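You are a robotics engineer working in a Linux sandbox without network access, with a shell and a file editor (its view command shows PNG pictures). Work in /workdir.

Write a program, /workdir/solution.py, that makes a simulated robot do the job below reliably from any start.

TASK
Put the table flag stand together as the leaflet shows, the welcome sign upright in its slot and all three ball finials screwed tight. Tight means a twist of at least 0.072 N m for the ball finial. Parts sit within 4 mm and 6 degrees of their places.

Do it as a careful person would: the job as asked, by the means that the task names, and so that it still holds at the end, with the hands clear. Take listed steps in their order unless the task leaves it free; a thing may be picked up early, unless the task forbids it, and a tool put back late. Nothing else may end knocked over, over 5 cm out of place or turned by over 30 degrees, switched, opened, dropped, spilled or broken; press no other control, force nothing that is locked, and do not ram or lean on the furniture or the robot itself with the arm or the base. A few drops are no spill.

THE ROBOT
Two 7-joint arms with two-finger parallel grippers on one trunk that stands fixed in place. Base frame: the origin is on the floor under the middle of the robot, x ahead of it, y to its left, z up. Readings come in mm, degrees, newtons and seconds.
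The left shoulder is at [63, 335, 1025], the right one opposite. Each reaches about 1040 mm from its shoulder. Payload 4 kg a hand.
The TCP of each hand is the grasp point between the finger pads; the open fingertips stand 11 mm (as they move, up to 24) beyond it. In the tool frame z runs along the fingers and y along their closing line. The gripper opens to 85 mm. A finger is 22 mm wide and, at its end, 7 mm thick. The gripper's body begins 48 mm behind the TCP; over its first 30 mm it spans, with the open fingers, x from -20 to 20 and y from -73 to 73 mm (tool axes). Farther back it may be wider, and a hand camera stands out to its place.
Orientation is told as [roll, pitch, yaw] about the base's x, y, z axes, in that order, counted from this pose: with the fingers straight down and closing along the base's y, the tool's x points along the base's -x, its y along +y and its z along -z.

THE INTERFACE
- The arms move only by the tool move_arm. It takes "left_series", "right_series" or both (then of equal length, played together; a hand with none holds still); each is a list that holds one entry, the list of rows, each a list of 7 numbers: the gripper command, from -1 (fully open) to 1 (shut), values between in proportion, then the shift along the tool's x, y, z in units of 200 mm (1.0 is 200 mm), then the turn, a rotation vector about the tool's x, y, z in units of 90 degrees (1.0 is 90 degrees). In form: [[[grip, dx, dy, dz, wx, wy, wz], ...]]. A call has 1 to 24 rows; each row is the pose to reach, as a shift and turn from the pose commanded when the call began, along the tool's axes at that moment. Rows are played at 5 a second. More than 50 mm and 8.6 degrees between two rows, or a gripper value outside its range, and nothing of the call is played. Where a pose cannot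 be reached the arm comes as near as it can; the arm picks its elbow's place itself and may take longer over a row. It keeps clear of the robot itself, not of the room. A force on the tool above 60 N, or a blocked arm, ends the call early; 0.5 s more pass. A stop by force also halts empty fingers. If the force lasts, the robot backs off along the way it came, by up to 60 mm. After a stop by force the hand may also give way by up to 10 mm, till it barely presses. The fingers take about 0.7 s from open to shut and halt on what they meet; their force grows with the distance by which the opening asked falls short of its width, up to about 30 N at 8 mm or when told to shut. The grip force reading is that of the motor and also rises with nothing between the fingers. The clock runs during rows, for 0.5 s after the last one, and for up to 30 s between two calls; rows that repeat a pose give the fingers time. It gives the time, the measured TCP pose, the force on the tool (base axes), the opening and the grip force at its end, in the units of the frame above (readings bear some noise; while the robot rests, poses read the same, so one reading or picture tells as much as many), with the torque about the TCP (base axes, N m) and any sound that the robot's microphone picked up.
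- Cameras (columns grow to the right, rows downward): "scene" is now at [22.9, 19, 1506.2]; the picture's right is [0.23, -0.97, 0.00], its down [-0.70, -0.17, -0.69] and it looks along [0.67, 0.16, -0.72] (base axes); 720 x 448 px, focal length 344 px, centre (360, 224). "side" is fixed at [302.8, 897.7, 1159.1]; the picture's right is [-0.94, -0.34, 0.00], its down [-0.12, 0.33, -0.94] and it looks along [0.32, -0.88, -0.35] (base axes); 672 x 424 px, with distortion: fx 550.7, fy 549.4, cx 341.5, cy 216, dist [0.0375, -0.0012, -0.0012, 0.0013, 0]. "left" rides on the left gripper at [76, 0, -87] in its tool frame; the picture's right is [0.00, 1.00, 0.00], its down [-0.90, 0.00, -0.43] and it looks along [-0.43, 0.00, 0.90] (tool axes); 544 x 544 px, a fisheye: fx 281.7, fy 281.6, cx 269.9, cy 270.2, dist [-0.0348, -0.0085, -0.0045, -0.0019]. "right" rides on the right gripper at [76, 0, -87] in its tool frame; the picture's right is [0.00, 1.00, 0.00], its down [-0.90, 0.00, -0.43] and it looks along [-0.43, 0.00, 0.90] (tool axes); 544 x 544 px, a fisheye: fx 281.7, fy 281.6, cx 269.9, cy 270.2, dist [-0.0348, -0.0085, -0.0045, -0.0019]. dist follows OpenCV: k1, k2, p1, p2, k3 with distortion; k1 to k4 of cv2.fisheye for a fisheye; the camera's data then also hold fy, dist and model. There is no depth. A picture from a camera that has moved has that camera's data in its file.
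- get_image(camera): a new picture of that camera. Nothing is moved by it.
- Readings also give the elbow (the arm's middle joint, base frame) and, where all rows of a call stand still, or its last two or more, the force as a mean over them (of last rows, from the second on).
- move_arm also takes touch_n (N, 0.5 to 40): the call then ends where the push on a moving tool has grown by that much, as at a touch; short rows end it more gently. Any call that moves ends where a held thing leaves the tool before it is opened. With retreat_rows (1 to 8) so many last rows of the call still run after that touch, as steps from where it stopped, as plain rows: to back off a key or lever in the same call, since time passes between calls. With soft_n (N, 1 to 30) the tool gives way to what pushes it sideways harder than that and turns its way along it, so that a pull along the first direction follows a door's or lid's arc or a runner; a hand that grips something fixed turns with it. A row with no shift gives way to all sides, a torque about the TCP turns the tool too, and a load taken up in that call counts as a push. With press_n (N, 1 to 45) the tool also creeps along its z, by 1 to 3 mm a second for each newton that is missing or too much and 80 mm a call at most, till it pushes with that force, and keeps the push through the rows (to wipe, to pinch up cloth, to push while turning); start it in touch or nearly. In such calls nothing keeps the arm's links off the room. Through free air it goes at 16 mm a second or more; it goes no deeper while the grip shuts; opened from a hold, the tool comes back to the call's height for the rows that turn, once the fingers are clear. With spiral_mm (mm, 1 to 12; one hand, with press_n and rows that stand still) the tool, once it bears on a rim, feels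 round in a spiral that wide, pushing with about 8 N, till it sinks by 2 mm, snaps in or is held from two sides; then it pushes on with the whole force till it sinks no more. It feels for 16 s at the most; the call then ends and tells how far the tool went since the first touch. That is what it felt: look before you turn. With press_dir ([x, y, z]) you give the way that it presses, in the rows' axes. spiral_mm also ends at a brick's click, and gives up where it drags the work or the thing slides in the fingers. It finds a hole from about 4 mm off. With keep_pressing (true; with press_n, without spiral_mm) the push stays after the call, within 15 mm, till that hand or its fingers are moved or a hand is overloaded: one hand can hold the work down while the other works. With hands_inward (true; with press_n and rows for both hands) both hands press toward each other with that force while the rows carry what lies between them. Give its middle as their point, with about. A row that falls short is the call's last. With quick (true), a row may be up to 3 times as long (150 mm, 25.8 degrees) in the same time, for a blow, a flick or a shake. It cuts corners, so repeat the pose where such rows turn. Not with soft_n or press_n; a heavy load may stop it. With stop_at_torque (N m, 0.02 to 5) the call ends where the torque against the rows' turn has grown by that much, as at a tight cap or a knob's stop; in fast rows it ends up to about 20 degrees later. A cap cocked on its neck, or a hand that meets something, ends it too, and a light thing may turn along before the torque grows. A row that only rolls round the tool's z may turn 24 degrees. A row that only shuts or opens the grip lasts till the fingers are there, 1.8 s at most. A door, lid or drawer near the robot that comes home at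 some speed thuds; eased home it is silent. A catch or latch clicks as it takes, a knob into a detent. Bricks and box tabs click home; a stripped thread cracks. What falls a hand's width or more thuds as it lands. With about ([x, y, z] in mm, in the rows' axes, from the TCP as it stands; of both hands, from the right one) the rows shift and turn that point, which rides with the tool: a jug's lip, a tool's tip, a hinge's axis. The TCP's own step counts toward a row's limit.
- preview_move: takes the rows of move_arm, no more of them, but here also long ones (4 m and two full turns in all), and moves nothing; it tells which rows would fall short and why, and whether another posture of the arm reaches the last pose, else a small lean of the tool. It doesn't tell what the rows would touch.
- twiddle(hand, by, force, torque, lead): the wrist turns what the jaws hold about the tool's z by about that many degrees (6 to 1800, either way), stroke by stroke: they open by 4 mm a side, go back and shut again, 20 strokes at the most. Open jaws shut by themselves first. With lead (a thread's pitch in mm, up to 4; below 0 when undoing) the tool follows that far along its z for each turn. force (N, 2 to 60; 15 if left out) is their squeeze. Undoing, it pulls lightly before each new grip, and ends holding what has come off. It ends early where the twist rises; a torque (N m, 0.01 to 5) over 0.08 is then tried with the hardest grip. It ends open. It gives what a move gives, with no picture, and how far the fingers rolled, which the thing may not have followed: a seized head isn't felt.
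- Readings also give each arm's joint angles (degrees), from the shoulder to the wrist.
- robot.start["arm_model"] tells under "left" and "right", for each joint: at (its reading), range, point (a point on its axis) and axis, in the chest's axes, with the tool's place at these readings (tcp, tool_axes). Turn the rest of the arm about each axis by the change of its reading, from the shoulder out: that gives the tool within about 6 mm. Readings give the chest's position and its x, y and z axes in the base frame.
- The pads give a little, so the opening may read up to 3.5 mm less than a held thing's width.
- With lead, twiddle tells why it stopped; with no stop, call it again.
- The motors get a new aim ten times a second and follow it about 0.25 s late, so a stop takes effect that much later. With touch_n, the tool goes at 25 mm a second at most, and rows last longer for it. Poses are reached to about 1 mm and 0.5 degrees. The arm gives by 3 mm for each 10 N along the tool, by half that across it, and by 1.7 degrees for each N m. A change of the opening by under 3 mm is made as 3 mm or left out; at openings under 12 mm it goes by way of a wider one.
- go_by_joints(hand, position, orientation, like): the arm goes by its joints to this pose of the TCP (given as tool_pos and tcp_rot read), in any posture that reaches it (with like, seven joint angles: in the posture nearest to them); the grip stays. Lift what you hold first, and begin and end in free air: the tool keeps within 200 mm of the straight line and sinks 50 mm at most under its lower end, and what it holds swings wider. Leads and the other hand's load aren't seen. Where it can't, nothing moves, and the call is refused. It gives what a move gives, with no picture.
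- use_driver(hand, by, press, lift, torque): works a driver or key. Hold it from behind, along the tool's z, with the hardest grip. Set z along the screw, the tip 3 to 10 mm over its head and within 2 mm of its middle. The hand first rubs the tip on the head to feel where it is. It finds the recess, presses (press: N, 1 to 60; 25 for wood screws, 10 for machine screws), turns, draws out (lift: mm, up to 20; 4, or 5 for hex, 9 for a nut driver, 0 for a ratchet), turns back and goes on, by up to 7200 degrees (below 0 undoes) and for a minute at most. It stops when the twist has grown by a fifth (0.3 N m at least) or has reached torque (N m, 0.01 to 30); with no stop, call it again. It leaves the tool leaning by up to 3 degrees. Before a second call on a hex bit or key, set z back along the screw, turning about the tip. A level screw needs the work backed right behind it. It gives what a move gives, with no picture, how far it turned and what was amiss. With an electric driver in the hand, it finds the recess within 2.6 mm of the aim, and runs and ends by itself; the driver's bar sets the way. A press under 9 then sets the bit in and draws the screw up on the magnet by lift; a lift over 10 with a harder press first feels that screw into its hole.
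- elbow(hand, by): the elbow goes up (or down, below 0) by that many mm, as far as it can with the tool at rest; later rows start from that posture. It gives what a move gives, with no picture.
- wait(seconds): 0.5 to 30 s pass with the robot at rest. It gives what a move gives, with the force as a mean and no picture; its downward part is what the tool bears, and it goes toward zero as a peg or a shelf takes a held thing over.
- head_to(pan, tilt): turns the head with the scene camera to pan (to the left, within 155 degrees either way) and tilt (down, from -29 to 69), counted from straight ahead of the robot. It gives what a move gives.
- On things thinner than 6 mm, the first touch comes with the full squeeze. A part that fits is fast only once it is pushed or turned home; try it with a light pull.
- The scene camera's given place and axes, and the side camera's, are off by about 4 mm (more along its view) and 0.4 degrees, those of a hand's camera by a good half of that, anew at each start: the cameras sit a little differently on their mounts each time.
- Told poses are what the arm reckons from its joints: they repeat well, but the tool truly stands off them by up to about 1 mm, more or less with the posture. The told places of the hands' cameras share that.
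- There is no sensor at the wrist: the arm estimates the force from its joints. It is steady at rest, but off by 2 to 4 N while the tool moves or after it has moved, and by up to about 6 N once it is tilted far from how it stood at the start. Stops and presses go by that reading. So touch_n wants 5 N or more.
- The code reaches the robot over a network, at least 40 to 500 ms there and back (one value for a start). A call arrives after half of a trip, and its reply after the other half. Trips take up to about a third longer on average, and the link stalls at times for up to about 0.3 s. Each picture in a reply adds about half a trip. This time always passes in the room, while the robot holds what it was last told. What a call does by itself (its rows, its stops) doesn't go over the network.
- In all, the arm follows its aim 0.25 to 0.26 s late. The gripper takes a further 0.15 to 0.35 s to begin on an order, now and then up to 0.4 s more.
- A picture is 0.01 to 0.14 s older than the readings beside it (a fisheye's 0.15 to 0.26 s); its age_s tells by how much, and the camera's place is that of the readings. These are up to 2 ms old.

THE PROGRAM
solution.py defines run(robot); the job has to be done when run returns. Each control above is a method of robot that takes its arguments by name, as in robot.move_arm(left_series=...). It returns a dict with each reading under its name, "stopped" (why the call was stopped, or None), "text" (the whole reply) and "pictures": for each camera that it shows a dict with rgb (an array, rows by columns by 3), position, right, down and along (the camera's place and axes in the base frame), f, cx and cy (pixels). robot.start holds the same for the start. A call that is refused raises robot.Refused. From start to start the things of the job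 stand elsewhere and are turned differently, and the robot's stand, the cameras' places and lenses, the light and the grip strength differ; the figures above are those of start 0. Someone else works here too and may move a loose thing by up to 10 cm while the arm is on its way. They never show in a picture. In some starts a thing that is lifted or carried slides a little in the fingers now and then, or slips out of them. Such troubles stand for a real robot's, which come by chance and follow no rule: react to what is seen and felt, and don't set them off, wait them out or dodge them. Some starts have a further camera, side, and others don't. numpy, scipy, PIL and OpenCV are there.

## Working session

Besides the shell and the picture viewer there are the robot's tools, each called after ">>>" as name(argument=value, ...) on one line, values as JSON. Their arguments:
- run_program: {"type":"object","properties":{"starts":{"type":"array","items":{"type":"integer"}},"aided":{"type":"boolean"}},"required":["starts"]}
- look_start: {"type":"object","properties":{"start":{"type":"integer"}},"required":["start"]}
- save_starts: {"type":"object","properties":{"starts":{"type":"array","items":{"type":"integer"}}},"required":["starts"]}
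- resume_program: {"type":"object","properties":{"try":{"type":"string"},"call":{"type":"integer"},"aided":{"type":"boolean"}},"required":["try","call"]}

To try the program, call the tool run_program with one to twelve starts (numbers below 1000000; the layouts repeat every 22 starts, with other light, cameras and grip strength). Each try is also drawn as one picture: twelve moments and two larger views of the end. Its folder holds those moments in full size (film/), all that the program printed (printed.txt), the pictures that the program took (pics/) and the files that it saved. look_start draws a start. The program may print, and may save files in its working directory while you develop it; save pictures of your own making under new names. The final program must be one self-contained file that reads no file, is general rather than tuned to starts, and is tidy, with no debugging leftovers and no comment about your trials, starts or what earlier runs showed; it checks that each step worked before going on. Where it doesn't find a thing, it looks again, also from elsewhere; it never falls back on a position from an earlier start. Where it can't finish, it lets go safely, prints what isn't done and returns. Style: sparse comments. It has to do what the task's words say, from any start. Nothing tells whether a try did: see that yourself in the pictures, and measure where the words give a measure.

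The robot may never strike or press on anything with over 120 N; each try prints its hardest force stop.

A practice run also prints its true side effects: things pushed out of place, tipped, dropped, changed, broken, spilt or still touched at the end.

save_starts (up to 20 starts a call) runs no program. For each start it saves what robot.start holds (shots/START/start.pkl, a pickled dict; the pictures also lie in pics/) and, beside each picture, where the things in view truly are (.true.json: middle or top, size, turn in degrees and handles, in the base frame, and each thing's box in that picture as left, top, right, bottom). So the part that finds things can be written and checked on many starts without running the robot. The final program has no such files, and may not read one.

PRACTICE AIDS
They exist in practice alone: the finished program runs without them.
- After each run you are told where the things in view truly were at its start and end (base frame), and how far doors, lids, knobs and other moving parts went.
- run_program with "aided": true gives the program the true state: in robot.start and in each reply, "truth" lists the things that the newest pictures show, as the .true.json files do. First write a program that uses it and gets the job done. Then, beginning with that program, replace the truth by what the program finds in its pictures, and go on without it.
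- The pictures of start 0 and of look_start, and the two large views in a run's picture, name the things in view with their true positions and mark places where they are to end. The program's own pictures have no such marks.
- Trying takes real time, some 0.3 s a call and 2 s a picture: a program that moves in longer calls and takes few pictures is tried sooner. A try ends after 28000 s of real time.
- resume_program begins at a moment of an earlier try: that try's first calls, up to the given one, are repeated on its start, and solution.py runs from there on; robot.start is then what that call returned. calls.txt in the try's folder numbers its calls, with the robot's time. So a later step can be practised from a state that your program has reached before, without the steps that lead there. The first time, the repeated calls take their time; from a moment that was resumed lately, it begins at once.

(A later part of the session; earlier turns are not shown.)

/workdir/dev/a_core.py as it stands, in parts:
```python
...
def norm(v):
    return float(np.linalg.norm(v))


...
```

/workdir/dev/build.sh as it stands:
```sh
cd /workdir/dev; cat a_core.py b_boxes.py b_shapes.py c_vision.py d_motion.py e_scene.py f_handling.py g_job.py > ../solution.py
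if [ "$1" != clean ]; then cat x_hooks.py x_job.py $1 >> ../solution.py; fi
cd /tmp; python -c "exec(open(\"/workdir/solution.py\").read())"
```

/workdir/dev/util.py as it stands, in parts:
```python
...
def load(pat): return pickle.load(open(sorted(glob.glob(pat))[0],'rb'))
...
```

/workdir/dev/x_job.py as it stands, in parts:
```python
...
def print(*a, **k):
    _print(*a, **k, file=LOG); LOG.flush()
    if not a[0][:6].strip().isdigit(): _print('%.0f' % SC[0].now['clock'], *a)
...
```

```bash
cd /workdir; sed -n 1560,2112p solution.py
```

```text
        choices = self.placings(arm, arm.load, inv(arm.load.local)[None], np.zeros(1), arm.way_out, goal, stay=stay)
        return [goal.seats[seat] for _, _, seat in choices]

    def carry(self, arm, goal, stay=0.0):
        """Brings the held part over one of the goal's seats; gives it, and whether the arm went far."""
        for seat in self.seats_for(arm, goal, stay):
            path = self.way_in(goal.tool(arm.load, seat), goal)
            if max(gap(arm.T, path[0])) < 20:
                arm.follow(path[0], 5)
                return seat, False
            self.park(arm.other)
            if self.reach(arm, path):
                return seat, True
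        raise Trouble(f"the {arm.load.name} can't be placed as it is held")

    def spot(self, arm, goal, seat, avoided):
        """Pictures of the held part over its seat, for which the other hand goes where it sees most."""
        pictures, part = [self.snap(arm)], arm.load
        points = np.vstack([apply(goal.T, goal.entry) + rise * goal.up for rise in (1.5, 5)])
        blind = hidden(pictures[0].eye, points, np.concatenate([self.scenery(), arm.boxes()])).mean() >= 0.5
        path = self.way_in(goal.tool(part, seat), goal)
        swept = np.concatenate([placed(T, hand_boxes(arm.way_out)) for T in path])
        slope, ignored = (15, [part, goal.host]) if goal.host in self.masts else (35, [part])
        avoided = avoided + [part.middle + 1000 * part.T[:3, 0]] * 2 * (part is self.sign)
        own_side = (pictures[0].eye - points[0]) * (1, 1, 0)
        for side in [np.cross(own_side, Z)] * int(blind) + [own_side]:
            others = [picture.eye for picture in pictures[int(blind):]] + [points[0] + side] * (part in self.flags)
            pictures += self.look(arm.other, np.vstack([points, points + 12 * goal.up]), slope, 150,
                                  others + avoided, ignored, swept)
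        return pictures

    def insert(self, arm, goal):
        part, poor_views = arm.load, []
        for attempt in range(8):
            seat, far = self.carry(arm, goal, 4.0 * bool(attempt))
            anew = far or poor_views or attempt % 3 == 0
            pictures = self.spot(arm, goal, seat, poor_views) if anew else self.snaps(arm)
            seen, matched = self.fit_load(arm, pictures, goal.host)
            self.expect([part, goal.host], pictures)
            host = self.chain(goal.host).index(goal.host)
            if matched[host].sum() < 0.3 * (seen[host].sum() - 20):
                raise Trouble(f"the {goal.host.name} isn't where it was")
            if part in self.masts + self.flags and attempt < 3 and (matched[-1] > 0.35 * (seen[-1] + 3)).sum() < 2:
                poor_views.append(pictures[-1].eye)
                continue
            if max(gap(arm.T, goal.tool(part, seat, goal.depth + HOVER))) > 2.5 + attempt / 3:
                continue
            hover, home = arm.T, False
            try:
                home = self.press_home(arm, goal, seat)
            finally:
                if not home:
                    arm.feel(shifted(arm.T, (hover - arm.T)[2, 3] * goal.up), 10)
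            if home:
                part.host, part.local = goal.host, seat
                self.let_go(arm)
                return self.confirm(part, goal, self.snaps(arm))
        raise Trouble(f"the {part.name} doesn't go in")

    def press_home(self, arm, goal, seat):
        """Lowers the held part into its seat; True if it is seen to be in."""
        part = arm.load

        def height(raised=0.0):
            self.fit_load(arm, self.snaps(arm), goal.host, raised)
            aside, above, tilt = goal.offset(part)
            return above if aside < 5 and tilt < 15 else np.inf

        arm.follow(goal.tool(part, seat, goal.depth + 4), 3)
        if arm.feel(goal.tool(part, seat, -2)) > 6.5:
            arm.spiral(-goal.up)
        above, pressed = height(), arm.T
        if part in self.finials:
            # A finial that has caught the stud takes the mast along in a light pull, once the arm's give is undone.
            for _ in range(2):
                arm.follow(shifted(pressed, 4 * goal.up), 2)
            caught = height(3.5) < np.clip(above, 0.3, 2.5) + 1.5
            if caught:
                arm.feel(pressed)
            return caught
        entered = goal.depth - above > min(12, goal.depth / 2)  # from there it slides home when let go
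        if entered and above > 2:
            arm.feel(goal.tool(part, seat, -2), 8)
        return entered

    def confirm(self, part, goal, pictures):
        """Checks in the pictures that a placed part sits in its seat."""
        parts = self.chain(part)
        priors = [self.prior(other) for other in parts]
        priors[-1] = part.T, np.maximum(priors[-1][1], (1.5, 1.5, 2, 2, 2, 0))
        track(parts, priors, pictures, self.scenery(*parts))
        aside, above, tilt = goal.offset(part)
        if self.absent(part, pictures) or self.absent(goal.host, pictures) or aside > 4 or above > 4 or tilt > 8:
            raise Trouble(f"the {part.name} isn't seen in its place")

    def free_spots(self, part):
        """Places on the open table for the part, as it lies now but turned any way."""
        ys = np.arange(self.span[0], self.span[1] - 60, 20)
        spots = dots(grid(np.arange(550, 700, 20), ys, (TABLE + 10,)))[:, None]
        room = clearance(spots, self.scenery(part), 110)
        cost = -room / 15 + np.linalg.norm(spots[:, 0, :3] - part.middle, axis=1) / 200
        seats, costs = [], []
        for i in self.ranked(cost, 8):
            for yaw in range(0, 360, 30):
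                R = rot(Z, yaw) @ part.T[:3, :3]
                foot = vec(*(R @ part.shape.middle)[:2], (part.shape.corners @ R[2]).min() - 1.5)
                seats.append(pose(vec(*spots[i, 0, :2], TABLE) - foot, R))
                costs.append(cost[i])
        room = clearance(carried(np.array(seats), beads(part.shape.boxes)), self.scenery(part), 60)
        return np.array(seats), costs - room / 10

    def put_down(self, arm, goal):
        part = arm.load
        arm.feel(goal.tool(part, self.carry(arm, goal)[0]))
        part.hand_to(None)
        self.let_go(arm)

    def set_aside(self, part, goal=None):
        """Moves a loose part to open table; with a goal, to where it can be taken there from."""
        seats, costs = self.free_spots(part)
        here = part.T
        for _ in range(12):
            plan = self.plan(part, Goal(None, seats, costs, 15))
            if not plan:
                break
            part.T = seats[plan.seat]
            useful = not goal or self.plan(part, goal)
            part.T = here
            if useful:
                self.pick(part, plan)
                costs[plan.seat] -= 20
                self.put_down(plan.arm, Goal(None, seats, costs, 15))
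                return True
            costs[plan.seat % 12::12] += 3
        return False

    def hand_over(self, part, goal):
        """Lifts the part with one hand and takes it from there with the other, by a hold that suits the goal."""
        plan = self.plan(part, Goal(None, *self.free_spots(part), 15))
        if not plan:
            return False
        self.pick(part, plan)
        giver = plan.arm
        offers = np.array([pose((630, giver.out * 40, 920), tool_down(way + camera, 35, way))
                           for way in range(0, 360, 30) for camera in range(0, 360, 45)])
        for T in offers[self.ranked(giver.strain(offers) + giver.out * offers[:, 1, 2], 40)]:
            self.parts.append(Part("", OPEN_HAND, T))
            plan = self.plan(Part("", part.shape, T @ part.local), goal, [part], [giver.other])
            self.parts.pop()
            if plan and self.reach(giver, [T, backed(T, AWAY)]):
                self.pick(part, plan)
                return True
        raise Trouble(f"the {part.name} can't be handed over")

    def shove(self, part, options, opening, force):
        """Moves a loose part with the fingers by the best option, given as (cost, arm, pose, shift)."""
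        for i in self.ranked(np.array([option[0] for option in options]), 20):
            _, arm, T, shift = options[i]
            if self.can_follow(arm, [backed(T, AWAY), T, shifted(T, shift)]):
                self.park(arm.other)
                self.approach(arm, [T, shifted(T, shift)], opening)
                arm.way_out = opening
                if arm.feel(T) < 3:
                    arm.feel(shifted(T, shift), force)
                    part.T = shifted(part.T, (arm.T - T)[:3, 3] * (1, 1, 0) - 4 * unit(shift))
                    arm.feel(shifted(arm.T, -4 * unit(shift)), force)
                self.let_go(arm)
                return True
        return False

    def nudge(self, part):
        """Pushes a lying part that offers no grasp along its freest way, with the fingers shut."""
        body, boxes, options = beads(part.boxes), self.scenery(part), []
        stout = self.rng.choice(body[body[:, 3] > 0.6 * body[:, 3].max()], 250)
        hands = np.array([backed(pose(R=tool_down(*angles)), 25)
                          for angles in self.rng.uniform((0, 0, -110), (360, 65, 110), (250, 3))])
        for way, length in grid(range(0, 360, 15), (30, 50)):
            slide = np.array([pose(k * level(way)) for k in np.linspace(0, length, 6)])
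            room = clearance(carried(slide, body), boxes, 20)
            if room.min() < min(room[0], 0) - 4 or not in_area(part.middle + 100 * level(way)):
                continue
            aside = self.rng.uniform((0, -9, -2), (0, 9, 4), (250, 3)) @ rot(Z, way).T
            T = shifted(hands, stout[:, :3] - (stout[:, 3:] + 12) * level(way) + aside)
            start = shifted(T, -8 * level(way))
            stations = np.concatenate([with_retreat(start), slide @ T[:, None]], 1)
            cost = (crowding(stations, 0, boxes) + crowding(with_retreat(start), 0, part.boxes) - room[1:].mean() / 2
                    - length / 10 + level(way)[0] + np.abs((T[:, :3, 3] - part.middle) @ level(way + 90)) / 10)
            for arm in self.arms:
                options += [(c, arm, S, (length + 8) * level(way))
                            for c, S in zip(cost + arm.strain(stations).max(1), start)]
        return (part in self.finials or abs(part.T[2, 2]) < 0.9) and self.shove(part, options, 0, 8)

    def fetch(self, part, goal):
        """Picks the part up so that it can go to the goal, after clearing the way if need be."""
        for _ in range(5):
            self.find(part)
            plan = self.plan(part, goal)
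            if plan:
                return self.pick(part, plan)
            if part is self.sign and part.T[2, 2] < 0.9 and self.hand_over(part, goal):
                return
            ends = part.middle, apply(goal.T, goal.seats[0, :3, 3])
            near = [other for other in self.flags + self.finials if other is not part and not other.host
                    and other.local is not None and min(norm(other.middle - end) for end in ends) < 130]
            hindrances = (other for other in near if self.plan(part, goal, [other]))
            can_rest = part in self.flags + self.finials or part.T[2, 2] < 0.9
            if not (any(self.find(other) and self.set_aside(other) for other in hindrances)
                    or can_rest and self.set_aside(part, goal) or self.nudge(part)):
                break
        raise Trouble(f"there is no grasp for the {part.name}")


# ----------------------------------------------------------------- the job

FLIP = rot(X, 180)
FARTHEST = 762.0
SLACK = 16.0  # how far a hooked finger goes before the base follows
ASIDE = 45.0
# What the masts and flags will take up, counted from under the middle hole with y away from the robot
FLAG_ROOM = Shape([("brass", block((-110, 110), (-20, 20), (30, 205))),
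                   ("white", block((-170, 170), (-20, 65), (75, 175)))])


class Job(Handler):
    def __init__(self, robot):
        super().__init__(robot)
        self.gathered, self.tight, self.to_go = [], set(), {}
        self.pulls, self.reviewed = 0, False

    @property
    def facing(self):
        """1 if the sign's side of the base faces the robot, else -1."""
        return np.sign(self.base.T[0, 1])

    def aside(self, flag):
        """By how many degrees a flag points behind the line of the masts."""
        return self.facing * wrap(heading(flag.T[:3, 0]) - heading(self.base.T[:3, 0]))

    def slot_goal(self):
        return Goal(self.base, [pose(SLOT - 8 * Z, rot(Z, turn)) for turn in (0, 180)], 0, 8,
                    SLOT + grid((-48, 48), (0,), (0,)))

    def hole_goal(self, hole):
        return Goal(self.base, [pose(hole - 21 * Z, rot(Z, roll)) for roll in ROLLS], 0, 21, [hole])

    def sleeve_goal(self, mast):
        """Flags go on turned aside, where they leave room for the work on the finials."""
        along = heading(mast.T[:3, :3].T @ self.base.T[:3, 0])
        asides = np.repeat(np.arange(-75, 76, 15), 2)
        seats = [pose((top_of(mast) - SLEEVE) * Z, rot(Z, along + self.facing * aside) @ (FLIP if i % 2 else UPRIGHT))
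                 for i, aside in enumerate(asides)]
        return Goal(mast, seats, 2 * (asides < 30) + np.abs(asides - ASIDE) / 30, 62, [top_of(mast) * Z])

    def stud_goal(self, mast):
        seats = [pose((top_of(mast) - ENGAGED) * Z, rot(Z, roll)) for roll in ROLLS]
        return Goal(mast, seats, 0, ENGAGED, [top_of(mast) * Z])

    def mast_in(self, hole):
        spot = apply(self.base.T, hole - 21 * Z)
        return next((mast for mast in self.masts if mast.host is self.base and norm(mast.T[:3, 3] - spot) < 30), None)

    def empty_hands(self, keep=()):
        for arm in self.arms:
            if arm.load and arm.load not in keep:
                self.put_down(arm, Goal(None, *self.free_spots(arm.load), 15))

    def draw_base(self):
        """Hooks the open fingers behind the base and draws it back within reach."""
        self.pulls += 1
        back, middle = self.facing * self.base.T[:3, 1], self.base.T[:3, 3]
        edge = middle + (37.5 if self.facing > 0 else 9.5) * back + 30 * Z
        boxes, body = self.scenery(self.base, *self.guests(self.base)), beads(self.base.boxes)
        options = []
        for lean, camera, slant in grid((24, 30, 36, 42), (0, 180), range(-48, 49, 8)):
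            R = tool_down(heading(back) + camera, lean, heading(back))
            T = pose(edge - (fingertip(85) - 15) * R[:, 2] + 14 * rot(np.cross(back, Z), lean) @ back, R)
            way = -level(heading(back) + slant)
            pull = way * (SLACK + (middle[0] - FARTHEST + 6) / -way[0])
            slide, follows = (np.array([pose(shift) for shift in np.linspace(0, end, 5)])
                              for end in (pull, pull - SLACK * way))
            room = clearance(carried(follows, body), boxes, 10)
            stations = np.concatenate([with_retreat(T), slide @ T, with_retreat(slide[-1] @ T)])
            cost = (lean / 10 + abs(slant) / 12 - room[1:].min() + crowding(stations[None], 85, boxes)[0]
                    + crowding(with_retreat(T)[None], 85, self.scenery())[0])
            options += [(cost + arm.strain(stations).max(), arm, T, pull) for arm in self.arms
                        if not arm.load and room[1:].min() > 1]
        if self.shove(self.base, options, 85, 25):
            self.review()
        else:
            self.empty_hands()

    def gather(self, part):
        """Brings a flag or finial forward if the masts and flags would shut it in."""
        self.empty_hands()
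        room = Part("", FLAG_ROOM, self.base.T @ pose(HOLES[1] - 30 * Z, rot(Z, 90 - 90 * self.facing)))
        self.parts.append(room)
        plan = self.plan(part, Goal(None, *self.free_spots(part), 15))
        self.parts.remove(room)
        if not plan:
            i = self.flags.index(part) if part in self.flags else 1
            mast = Part("", TALL_MAST if i == 1 else SHORT_MAST, self.base.T @ pose(HOLES[i] - 21 * Z))
            goal = self.sleeve_goal(mast) if part in self.flags else self.stud_goal(mast)
            for _ in range(3):
                self.find(part)
                if self.set_aside(part, goal) or self.set_aside(part) or not self.nudge(part):
                    break
        self.gathered.append(part.middle)

    def mount(self, candidates, goal):
        """Puts one of the loose candidates in its seat."""
        self.empty_hands([arm.load for arm in self.arms
                          if arm.load in candidates and self.daring < 0.8 and self.seats_for(arm, goal)])
        if not any(arm.load for arm in self.arms):
            loose = [part for part in candidates if not part.host]
            known = [part for part in loose if part.local is not None]
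            direct = (part for part in known if len(known) > 1 and self.plan(part, goal))
            self.fetch(next(direct, (known or loose)[0]), goal)
        arm = next(arm for arm in self.arms if arm.load)
        self.tight.discard(arm.load)
        self.to_go.pop(arm.load, None)
        self.insert(arm, goal)

    def shaft_grips(self, arm, mast, turn=0.0, keep_clear=NOTHING):
        """Paths that take a mast by its shaft from the side and turn it, as (cost, path), the best first."""
        foot, best = mast.T[:3, 3], top_of(mast) - 81
        ways = grid(np.arange(-100, 101, 8.0), (70, 80, 87), np.arange(best + 3, 45, -6.0))
        T = np.array([backed(pose(apply(mast.T, height * Z), tool_down(way, lean)), 13) for way, lean, height in ways])
        arcs = np.stack([turned(np.eye(4), rot(Z, k * turn), foot) @ T for k in np.linspace(0, 1, 5)], 1)
        stations = np.concatenate([with_retreat(T), arcs[:, 1:-1], with_retreat(arcs[:, -1])], 1)
        cost = arm.strain(stations).max(1) + np.abs(ways[:, 1] - 80) / 15 + np.abs(ways[:, 2] - best) / 10
        near = self.ranked(cost, 500)
        riders = self.guests(mast)
        cost = (cost[near] + crowding(with_retreat(T[near]), 26, np.concatenate([NOTHING] + [p.boxes for p in riders]))
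                + crowding(stations[near], 26, [*self.barriers(mast, *riders), *keep_clear]))
        return [(cost[i], arcs[near[i]]) for i in self.ranked(cost, 30)]

    def hold(self, arm, mast, path):
        self.approach(arm, path, 26)
        spot, pictures = backed(path[0], -13)[:3, 3], [self.snap(arm)]
        on_shaft = apply(inv(mast.T), spot)
        self.inspect(mast, pictures)
        self.expect(self.chain(mast), pictures)
        self.close_in(arm, shifted(path[0], (apply(mast.T, on_shaft) - spot) * (1, 1, 0)), 12)

    def turning_plan(self, mast, error):
        for turn in (error, error / 2, error / 3, error / 5):
            options = [(cost, arm, path) for arm in self.arms for cost, path in self.shaft_grips(arm, mast, turn)]
            for i in self.ranked(np.array([option[0] for option in options]), 30):
                _, arm, path = options[i]
                if self.can_follow(arm, [backed(path[0], AWAY), *path, backed(path[-1], AWAY)]):
                    return arm, path, turn
        raise Trouble("there is no grasp to turn the mast")

    def aim(self, flag, aside, tolerance):
        """Turns the flag's mast by its shaft until the flag points that far aside."""
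        self.empty_hands()
        mast = flag.host
        for _ in range(7):
            error = self.facing * (aside - self.aside(flag))
            if abs(error) < tolerance:
                return
            arm, path, turn = self.turning_plan(mast, error)
            self.park(arm.other)
            self.hold(arm, mast, path)
            if abs(error) < 10:
                turn = np.clip(self.facing * (aside - self.aside(flag)), turn - 3, turn + 3)
            start, turns = arm.T, np.linspace(0, turn, min(int(abs(turn) / 4) + 2, 24))
            arm.play([(turned(start, rot(Z, t), backed(start, -13)[:3, 3]), 1.0) for t in turns])
            flag.T = turned(flag.T, rot(Z, turn), flag.T[:3, 3])
            self.let_go(arm)
            self.inspect(mast, [self.snap(arm)])
        raise Trouble(f"the {flag.name} doesn't point the right way")

    @staticmethod
    def arc(centre, lean, start, end):
        """Tool poses that hold a ball at a lean and swing round the upright through it."""
        ways = np.linspace(start, end, int(np.ceil(abs(end - start) / 7.5)) + 1)
        return np.array([backed(pose(centre, tool_down(way, lean)), 16) for way in ways])

    def screwing_plan(self, finial, flag):
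        """The hand that turns the finial, its stroke as (lean, start, end), and the other's path to the shaft."""
        mast, centre = finial.host, apply(finial.T, BALL * Z)
        boxes = self.barriers(finial, mast)
        options = []
        for arm in self.arms:
            for side, lean, sweep in grid((-30, -15, 0, 15, 30), (18, 25, 32, 40), (60, 90, 120, 150)):
                way = heading(centre - arm.chain.shoulder) + side
                stroke = lean, way + sweep / 2, way - sweep / 2
                arc = self.arc(centre - THREAD / 2 * Z, *stroke)[::2]
                stations = np.concatenate([arc, with_retreat(arc[0]), with_retreat(arc[-1])])
                cost = arm.strain(stations).max() / 2 + lean / 20 + 400 / sweep + abs(side) / 40
                if np.isfinite(cost):
                    options.append((cost + crowding(stations[None], 30, boxes)[0], arm, stroke, stations))
        for flag_swing, i in grid((75, 0), self.ranked(np.array([option[0] for option in options]), 25)):
            _, arm, stroke, stations = options[i]
            if self.can_follow(arm, [backed(stations[0], AWAY), *stations[:-8]]):
                swept = np.concatenate([placed(T, hand_boxes(30)) for T in stations[::2]])
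                swept[:, 3, :3] += 8
                swept = np.concatenate([swept] + [placed(turned(flag.T, rot(Z, -turn), centre), flag.shape.boxes[1:])
                                                  for turn in range(0, flag_swing, 8)])
                for _, path in self.shaft_grips(arm.other, mast, 0, swept)[:10]:
                    if self.can_follow(arm.other, [backed(path[0], AWAY), path[0]]):
                        return arm, stroke, path[:1]
        raise Trouble("there is no way to turn the finial")

    def twist(self, arm, centre, lean, start, end):
        """Swings the open hand to start, takes the ball and turns it to end."""
        now = start + wrap(heading(arm.T[:3, 0]) - start)
        arm.play([(T, grip_for(30)) for T in (arm.T, *self.arc(centre, lean, now, start))])
        poses = self.arc(centre, lean, start, end)
        arm.play([(poses[0], grip_for(30))] + [(T, 1.0) for T in poses])
        if not pinched(arm.opening, 18):
            raise Trouble("the finial isn't between the fingers")

    def tighten(self, finial, flag):
        """Screws the finial down while the other hand holds the mast, then turns the flag straight by it."""
        self.empty_hands()
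        arm, stroke, path = self.screwing_plan(finial, flag)
        mast, (lean, start, end) = finial.host, stroke
        self.park(arm)
        self.hold(arm.other, mast, path)
        self.approach(arm, self.arc(apply(finial.T, BALL * Z), *stroke)[::2], 30)
        pictures = self.snaps(arm)
        self.inspect(mast, pictures)
        self.expect([finial], pictures)
        centre = apply(finial.T, BALL * Z)
        self.close_in(arm, self.arc(centre, *stroke)[0], 18)
        centre -= self.thread_left(finial) * Z
        self.screw_down(arm, finial, flag, centre, stroke)
        self.tight.add(finial)
        arm.open_to(30)
        self.let_go(arm.other)
        for _ in range(5):
            self.inspect(mast, self.snaps(arm))
            turn = np.clip(-self.facing * self.aside(flag), end - start, start - end)
            if abs(turn) < 1.5:
                break
            self.twist(arm, centre, lean, (start + end - turn) / 2, (start + end + turn) / 2)
            arm.open_to(30)
            flag.T = turned(flag.T, rot(Z, turn), flag.T[:3, 3])
        self.let_go(arm)

    @staticmethod
    def thread_left(finial):
        return max(0.0, finial.local[2, 3] - (top_of(finial.host) - ENGAGED - THREAD))

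    def screw_down(self, arm, finial, flag, centre, stroke):
        """Turns the finial until it sits on the flag and the mast, or the ball, slips in the full grip."""
        lean, start, end = stroke
        left, first = self.thread_left(finial), heading(flag.T[:3, 0])
        to_go, spent, swung = self.to_go.get(finial, 360 * THREAD / PITCH), 0.0, 0.0
        while spent < 4000 and swung < 70:
            sweep = 50 if swung > 20 else np.clip(to_go - 130, 50, start - end)
            self.twist(arm, centre + left * Z, lean, start, start - sweep)
            self.inspect(finial, [self.snap(arm.other)])
            left, swung = self.thread_left(finial), wrap(first - heading(flag.T[:3, 0]))
            spent, to_go = spent + sweep, to_go - sweep
            if left > 1.5:
                to_go = max(to_go, 360 * (left - 1) / PITCH)
            elif swung > (30 if to_go < 0 else 70) or to_go < -500:
                return
            self.to_go[finial] = to_go
        raise Trouble("the finial doesn't go down its thread")

    def steps(self):
        """The next steps in the leaflet's order, as (description, action, arguments); any one may go first."""
        masts = [self.mast_in(hole) for hole in HOLES]
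        if self.base.T[0, 3] > FARTHEST and self.pulls < 5:
            return [("draw the base nearer", self.draw_base)]
        for part in self.flags + self.finials:
            new = part.local is not None and all(norm(part.middle - spot) > 15 for spot in self.gathered)
            if new and not any(masts) and self.daring < 0.8:
                return [(f"bring the {part.name} forward", self.gather, part)]
        if self.sign.host is not self.base:
            return [("put the sign in its slot", self.mount, [self.sign], self.slot_goal())]
        todo = [("set a mast", self.mount, self.masts[:1] if i == 1 else self.masts[1:], self.hole_goal(HOLES[i]))
                for i in (0, 2, 1) if not masts[i]]
        if todo:
            return todo
        for flag in self.flags:
            if flag.host in masts and not -25 < self.aside(flag) < 110:
                return [(f"turn the {flag.name} aside", self.aim, flag, ASIDE, 15)]
        todo = [(f"put the {self.flags[i].name} on", self.mount, [self.flags[i]], self.sleeve_goal(masts[i]))
                for i in (2, 0, 1) if self.flags[i].host is not masts[i]]
        if todo:
            return todo
        for i in (2, 1, 0):
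            finial = next((finial for finial in self.finials if finial.host is masts[i]), None)
            if finial in self.tight:
                continue
            if i and self.aside(self.flags[i - 1]) < 22:
                return [(f"turn the {self.flags[i - 1].name} aside", self.aim, self.flags[i - 1], ASIDE, 15)]
            if finial:
                return [("screw a finial tight", self.tighten, finial, self.flags[i])]
            return [("put a finial on", self.mount, self.finials, self.stud_goal(masts[i]))]
        if not self.reviewed:
            return [("check the stand", self.review)]
        return [(f"turn the {flag.name} straight", self.aim, flag, 0, 2)
                for flag in self.flags if abs(self.aside(flag)) > 3]

    def free_hands(self):
        """Draws the hands out of the work, but for one that still holds its load."""
        for arm in sorted(self.arms, key=lambda arm: -arm.T[2, 3]):
            if arm.load and not pinched(arm.opening, arm.grasps.width):
                self.lose(arm.load)
                arm.load = None
            if not arm.load:
                self.let_go(arm)

    def assemble(self):
        """Works through the steps and looks again after each that fails; True once none is left."""
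        failures, description = 0, "look the table over"
        for count in range(80):
            try:
                self.daring = 0.3 * failures
                self.free_hands()
                if failures or not count:
                    for _ in range(1 if count else 3):
                        if failures == 3 or any(part.local is None for part in self.pieces):
                            self.survey()
                    self.review()
                todo = self.steps()
                if not todo:
                    return True
                description, action, *arguments = todo[failures // 2 % len(todo)]
                self.reviewed = False
                action(*arguments)
                failures, self.reviewed = 0, action == self.review
            except (Trouble, self.robot.Refused) as trouble:
                print(f"Could not {description}: {trouble}")
                failures += 1
                if failures == 7:
                    break
        return False

    def withdraw(self):
        for action, *arguments in [(self.free_hands,), (self.empty_hands,), *((self.park, arm) for arm in self.arms)]:
            try:
                action(*arguments)
            except (Trouble, self.robot.Refused) as trouble:
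                print(f"Could not draw the hands back: {trouble}")


def run(robot):
    job = Job(robot)
    done = job.assemble()
    job.withdraw()
    if done:
        print("The flag stand is together.")
    else:
        undone = [f"the {part.name} isn't mounted" for part in job.pieces if not part.rides_on(job.base)]
        undone += ["a finial isn't tight" for finial in job.finials if finial not in job.tight]
        print("Not done:", "; ".join(undone or ["the flags' direction isn't confirmed"]))
```

```bash
cd /workdir; ls runs | tail -5; ls runs/* -d | tail -3; d=$(ls -d runs/*223* | tail -1); echo $d; ls $d; cat $d/printed.txt | tail -40
```

```text
048_start219
048_start220
048_start221
048_start222
048_start223
runs/048_start221
runs/048_start222
runs/048_start223
runs/048_start223
calls.txt
film
film.png
pics
printed.txt
solution.py
Could not put a finial on: stopped (left hand): the held thing left the tool; the commanded pose is now the measured one
Could not put a finial on: stopped (left hand): the held thing left the tool; the commanded pose is now the measured one
Could not put a finial on: the fingers closed to 23 mm
Could not put a finial on: the fingers closed to 22 mm
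Could not put a finial on: the fingers closed to 23 mm
Could not put a finial on: the fingers closed to 23 mm
Could not put a finial on: the fingers closed to 22 mm
Could not put a finial on: the fingers closed to 22 mm
Not done: the ball finial isn't mounted; a finial isn't tight
```

```bash
cd /workdir; wc -l runs/048_start223/calls.txt; ls runs/048_start223/pics | wc -l; tail -150 runs/048_start223/calls.txt | cut -c1-170; cat dev/up.py; cat dev/mkres.py; cat dev/restore.py
```

```text
1246 runs/048_start223/calls.txt
554
1097 2288.5 s get_image
1098 2293.5 s go_by_joints
1099 2294.7 s wait
1100 2295.0 s get_image
1101 2296.8 s go_by_joints
1102 2298.0 s wait
1103 2298.2 s get_image
1104 2304.7 s go_by_joints
1105 2307.7 s go_by_joints
1106 2309.4 s move_arm
1107 2310.7 s wait
1108 2310.9 s get_image
1109 2315.6 s go_by_joints
1110 2316.8 s wait
1111 2317.0 s get_image
1112 2320.2 s go_by_joints
1113 2321.5 s wait
1114 2321.8 s get_image
1115 2324.9 s go_by_joints
1116 2326.1 s wait
1117 2326.3 s get_image
1118 2336.8 s go_by_joints
1119 2338.1 s wait
1120 2338.4 s get_image
1121 2341.3 s go_by_joints
1122 2342.5 s wait
1123 2342.7 s get_image
1124 2351.9 s go_by_joints
1125 2353.8 s move_arm
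1126 2356.9 s go_by_joints
1127 2358.2 s wait
1128 2358.4 s get_image
1129 2361.9 s go_by_joints
1130 2364.7 s go_by_joints
1131 2365.9 s wait
1132 2366.1 s get_image
1133 2373.4 s go_by_joints
1134 2375.4 s move_arm
1135 2379.9 s go_by_joints
1136 2381.2 s wait
1137 2381.4 s get_image
1138 2386.5 s go_by_joints
1139 2391.3 s go_by_joints
1140 2392.5 s wait
1141 2392.7 s get_image
1142 2398.7 s go_by_joints
1143 2403.1 s go_by_joints
1144 2404.4 s move_arm
1145 2407.3 s go_by_joints
1146 2410.2 s go_by_joints
1147 2411.4 s wait
1148 2411.6 s get_image
1149 2412.7 s move_arm
1150 2415.9 s move_arm
1151 2421.6 s move_arm
1152 2423.0 s move_arm
1153 2426.1 s move_arm
1154 2427.5 s move_arm
1155 2430.6 s go_by_joints
1156 2431.9 s wait
1157 2432.1 s get_image
1158 2439.5 s go_by_joints
1159 2440.7 s wait
1160 2441.0 s get_image
1161 2447.1 s go_by_joints
1162 2451.5 s go_by_joints
1163 2452.7 s wait
1164 2452.9 s get_image
1165 2455.6 s go_by_joints
1166 2458.0 s go_by_joints
1167 2459.3 s wait
1168 2459.5 s get_image
1169 2462.6 s move_arm
1170 2464.2 s go_by_joints
1171 2467.1 s go_by_joints
1172 2469.4 s go_by_joints
1173 2471.7 s go_by_joints
1174 2472.9 s wait
1175 2473.2 s get_image
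1176 2474.5 s move_arm
1177 2477.6 s move_arm
1178 2483.3 s move_arm
1179 2484.7 s move_arm
1180 2487.8 s move_arm
1181 2494.8 s go_by_joints
1182 2501.5 s go_by_joints
1183 2502.7 s wait
1184 2502.9 s get_image
1185 2506.3 s go_by_joints
1186 2509.5 s go_by_joints
1187 2510.7 s wait
1188 2510.9 s get_image
1189 2517.0 s go_by_joints
1190 2518.4 s move_arm
1191 2521.1 s go_by_joints
1192 2522.3 s wait
1193 2522.5 s get_image
1194 2524.1 s go_by_joints
1195 2527.8 s go_by_joints
1196 2531.4 s go_by_joints
1197 2532.6 s go_by_joints
1198 2533.8 s wait
1199 2534.1 s get_image
1200 2537.2 s move_arm
1201 2538.5 s go_by_joints
1202 2541.1 s go_by_joints
1203 2543.9 s go_by_joints
1204 2545.7 s go_by_joints
1205 2546.9 s wait
1206 2547.1 s get_image
1207 2548.2 s move_arm
1208 2551.4 s move_arm
1209 2557.1 s move_arm
1210 2558.4 s move_arm
1211 2561.5 s move_arm
1212 2568.5 s go_by_joints
1213 2571.5 s go_by_joints
1214 2572.8 s wait
1215 2573.0 s get_image
1216 2575.2 s go_by_joints
1217 2579.0 s go_by_joints
1218 2581.8 s go_by_joints
1219 2584.4 s go_by_joints
1220 2585.6 s wait
1221 2585.8 s get_image
1222 2590.5 s go_by_joints
1223 2595.8 s go_by_joints
1224 2600.8 s go_by_joints
1225 2602.7 s go_by_joints
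1226 2604.1 s move_arm
1227 2609.0 s go_by_joints
1228 2610.4 s wait
1229 2610.7 s get_image
1230 2614.1 s go_by_joints
1231 2617.4 s go_by_joints
1232 2618.6 s wait
1233 2618.8 s get_image
1234 2622.3 s move_arm
1235 2625.2 s go_by_joints
1236 2627.3 s go_by_joints
1237 2632.6 s go_by_joints
1238 2634.7 s go_by_joints
1239 2635.9 s wait
1240 2636.1 s get_image
1241 2637.3 s move_arm
1242 2640.4 s move_arm
1243 2646.2 s move_arm
1244 2647.7 s move_arm
1245 2650.9 s move_arm
1246 2657.9 s go_by_joints
# up.py RUN from to [step] [size]: tile an unaided run's pictures
import sys,glob,json,cv2,numpy as np
D=glob.glob('/workdir/runs/'+sys.argv[1]+'*')[0]; a,b=int(sys.argv[2]),int(sys.argv[3]); st=int(sys.argv[4]) if len(sys.argv)>4 else 1; S=int(sys.argv[5]) if len(sys.argv)>5 else 320
fs=[f for f in sorted(glob.glob(D+'/pics/*.png'),key=lambda f:int(f.split('/')[-1].split('_')[0])) if not f.split('/')[-1].startswith('000_')]
calls=[l.split() for l in open(D+'/calls.txt') if 'get_image' in l]; ims=[]
for i in range(a,b,st):
    im=cv2.resize(cv2.imread(fs[i]),(S,S),interpolation=cv2.INTER_AREA); p=json.load(open(fs[i][:-3]+'json'))['position']
    cv2.putText(im,'%d c%s %ss %s'%(i,calls[i][0],calls[i][1].split('.')[0],fs[i].split('_')[-1][0]),(2,14),0,.5,(0,255,255),1); cv2.putText(im,'%.0f %.0f %.0f'%tuple(p),(2,S-5),0,.5,(0,255,255),1); ims.append(im)
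C=1600//S; o=np.zeros((S*((len(ims)+C-1)//C),S*C,3),np.uint8)
for k,i in enumerate(ims): o[S*(k//C):S*(k//C+1),S*(k%C):S*(k%C+1)]=i
cv2.imwrite('/tmp/m.png',o)
# python mkres.py RUN N LIMIT [extra python run with j] : hooked build that starts from the state known at picture N
from restore import *
import subprocess
D=rundir(sys.argv[1]); n=int(sys.argv[2]); d=pickle.load(open(D+'/p%03d.pkl'%n,'rb')); c=cams(D)
L=lambda a: None if a is None else np.asarray(a).tolist()
open('/tmp/x_res.py','w').write(f'''
ARM={START['arm_model']!r}
PARTS={[L(T) for _,T in d['parts']]!r}
HOSTS={d['hosts']!r}
CAMS={ {k:(L(v[0]),L(v[1])) for k,v in c.items()}!r}
LIMIT={sys.argv[3]}
_jinit=Job.__init__
def jinit(j,robot):
    robot.start.setdefault('arm_model',ARM)
    _jinit(j,robot)
    for p,T in zip(j.parts,PARTS): p.local=None if T is None else np.array(T)
    for p,h in zip(j.parts,HOSTS):
        if isinstance(h,int): p.hand_to(j.parts[h])
    j.cameras={{a:tuple(map(np.array,CAMS[a.side])) for a in j.arms}}
    ys=beads(j.scenery(j.leaflet))[:,1]; j.span=vec(ys.min(),ys.max()); j.gathered=[p.middle for p in j.pieces if p.local is not None]
    {sys.argv[4] if len(sys.argv)>4 else 'pass'}
Job.__init__=jinit
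''')
subprocess.run(['sh','/workdir/dev/build.sh','/tmp/x_res.py'])
from lib import *
def restore(D,n):
    D=rundir(D); d=pickle.load(open(D+'/p%03d.pkl'%n,'rb')); j=Job(FakeRobot(d['now'])); j.cameras={a:1 for a in j.arms}
    for p,(_,T) in zip(j.parts,d['parts']): p.local=T
    for p,h in zip(j.parts,d['hosts']):
        if isinstance(h,int): p.hand_to(j.parts[h])
        elif h: a=j.arms[h=='right']; p.hand_to(a); a.load=p
    ys=beads(j.scenery(j.leaflet))[:,1]; j.span=vec(ys.min(),ys.max())
    return j
def sketch(j,extra=(),out='/tmp/m.png'):
    ims=[]
    for A,o in ((np.array([[0,-1,0],[-1,0,0]]),(700,1050)),(np.array([[1,0,0],[0,0,-1]]),(0,1500))):
        im=np.full((1050,1400 if not ims else 1100,3),255,np.uint8)
        for bs,c in ((j.scenery(j.leaflet),(0,120,0)),(j.arms[0].boxes(),(255,0,0)),(j.arms[1].boxes(),(0,0,255)),(extra,(0,0,0))):
            for B in bs: cv2.polylines(im,[cv2.convexHull(np.int32(apply(B,grid((-1,1),(-1,1),(-1,1))*B[3,:3])@A.T+o))],True,c,1,cv2.LINE_AA)
        ims.append(im)
    cv2.imwrite(out,cv2.resize(np.hstack(ims),None,fx=.6,fy=.6,interpolation=cv2.INTER_AREA))
```

```bash
cd /workdir/dev; export OMP_NUM_THREADS=1; python3 - <<'E'
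import glob,json,cv2,numpy as np
D='/workdir/runs/048_start223'
fs=[f for f in sorted(glob.glob(D+'/pics/*.png'),key=lambda f:int(f.split('/')[-1].split('_')[0])) if not f.split('/')[-1].startswith('000_')]
calls=[l.split() for l in open(D+'/calls.txt') if 'get_image' in l]
print(len(fs),len(calls))
P=np.array([575,-110,763.])
ims=[]
for i in range(len(fs)-1,-1,-1):
    j=json.load(open(fs[i][:-3]+'json'))
    p=np.array(j['position']); d=P-p
    c=np.array([d@j['right'],d@j['down'],d@j['along']])
    if np.linalg.norm(d)>260 or c[2]<0: continue
    uv=cv2.fisheye.projectPoints(c[None,None],np.zeros(3),np.zeros(3),np.array([[j['f'],0,j['cx']],[0,j['fy'],j['cy']],[0,0,1]]),np.array(j['dist']))[0][0,0]
    if not (60<uv[0]<484 and 60<uv[1]<484): continue
    im=cv2.imread(fs[i]); u,v=uv.astype(int)
    im=cv2.resize(im[v-60:v+60,u-60:u+60],(400,400),interpolation=cv2.INTER_CUBIC)
    cv2.putText(im,'%d c%s'%(i,calls[i][0]),(2,14),0,.5,(0,255,255),1); cv2.putText(im,'%.0f %.0f %.0f'%tuple(p),(2,395),0,.5,(0,255,255),1)
    ims.append(im)
    if len(ims)==12: break
o=np.zeros((1200,1600,3),np.uint8)
for k,i in enumerate(ims): o[400*(k//4):400*(k//4+1),400*(k%4):400*(k%4+1)]=i
cv2.imwrite('/tmp/m.png',o)
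E
```

```text
273 273
```

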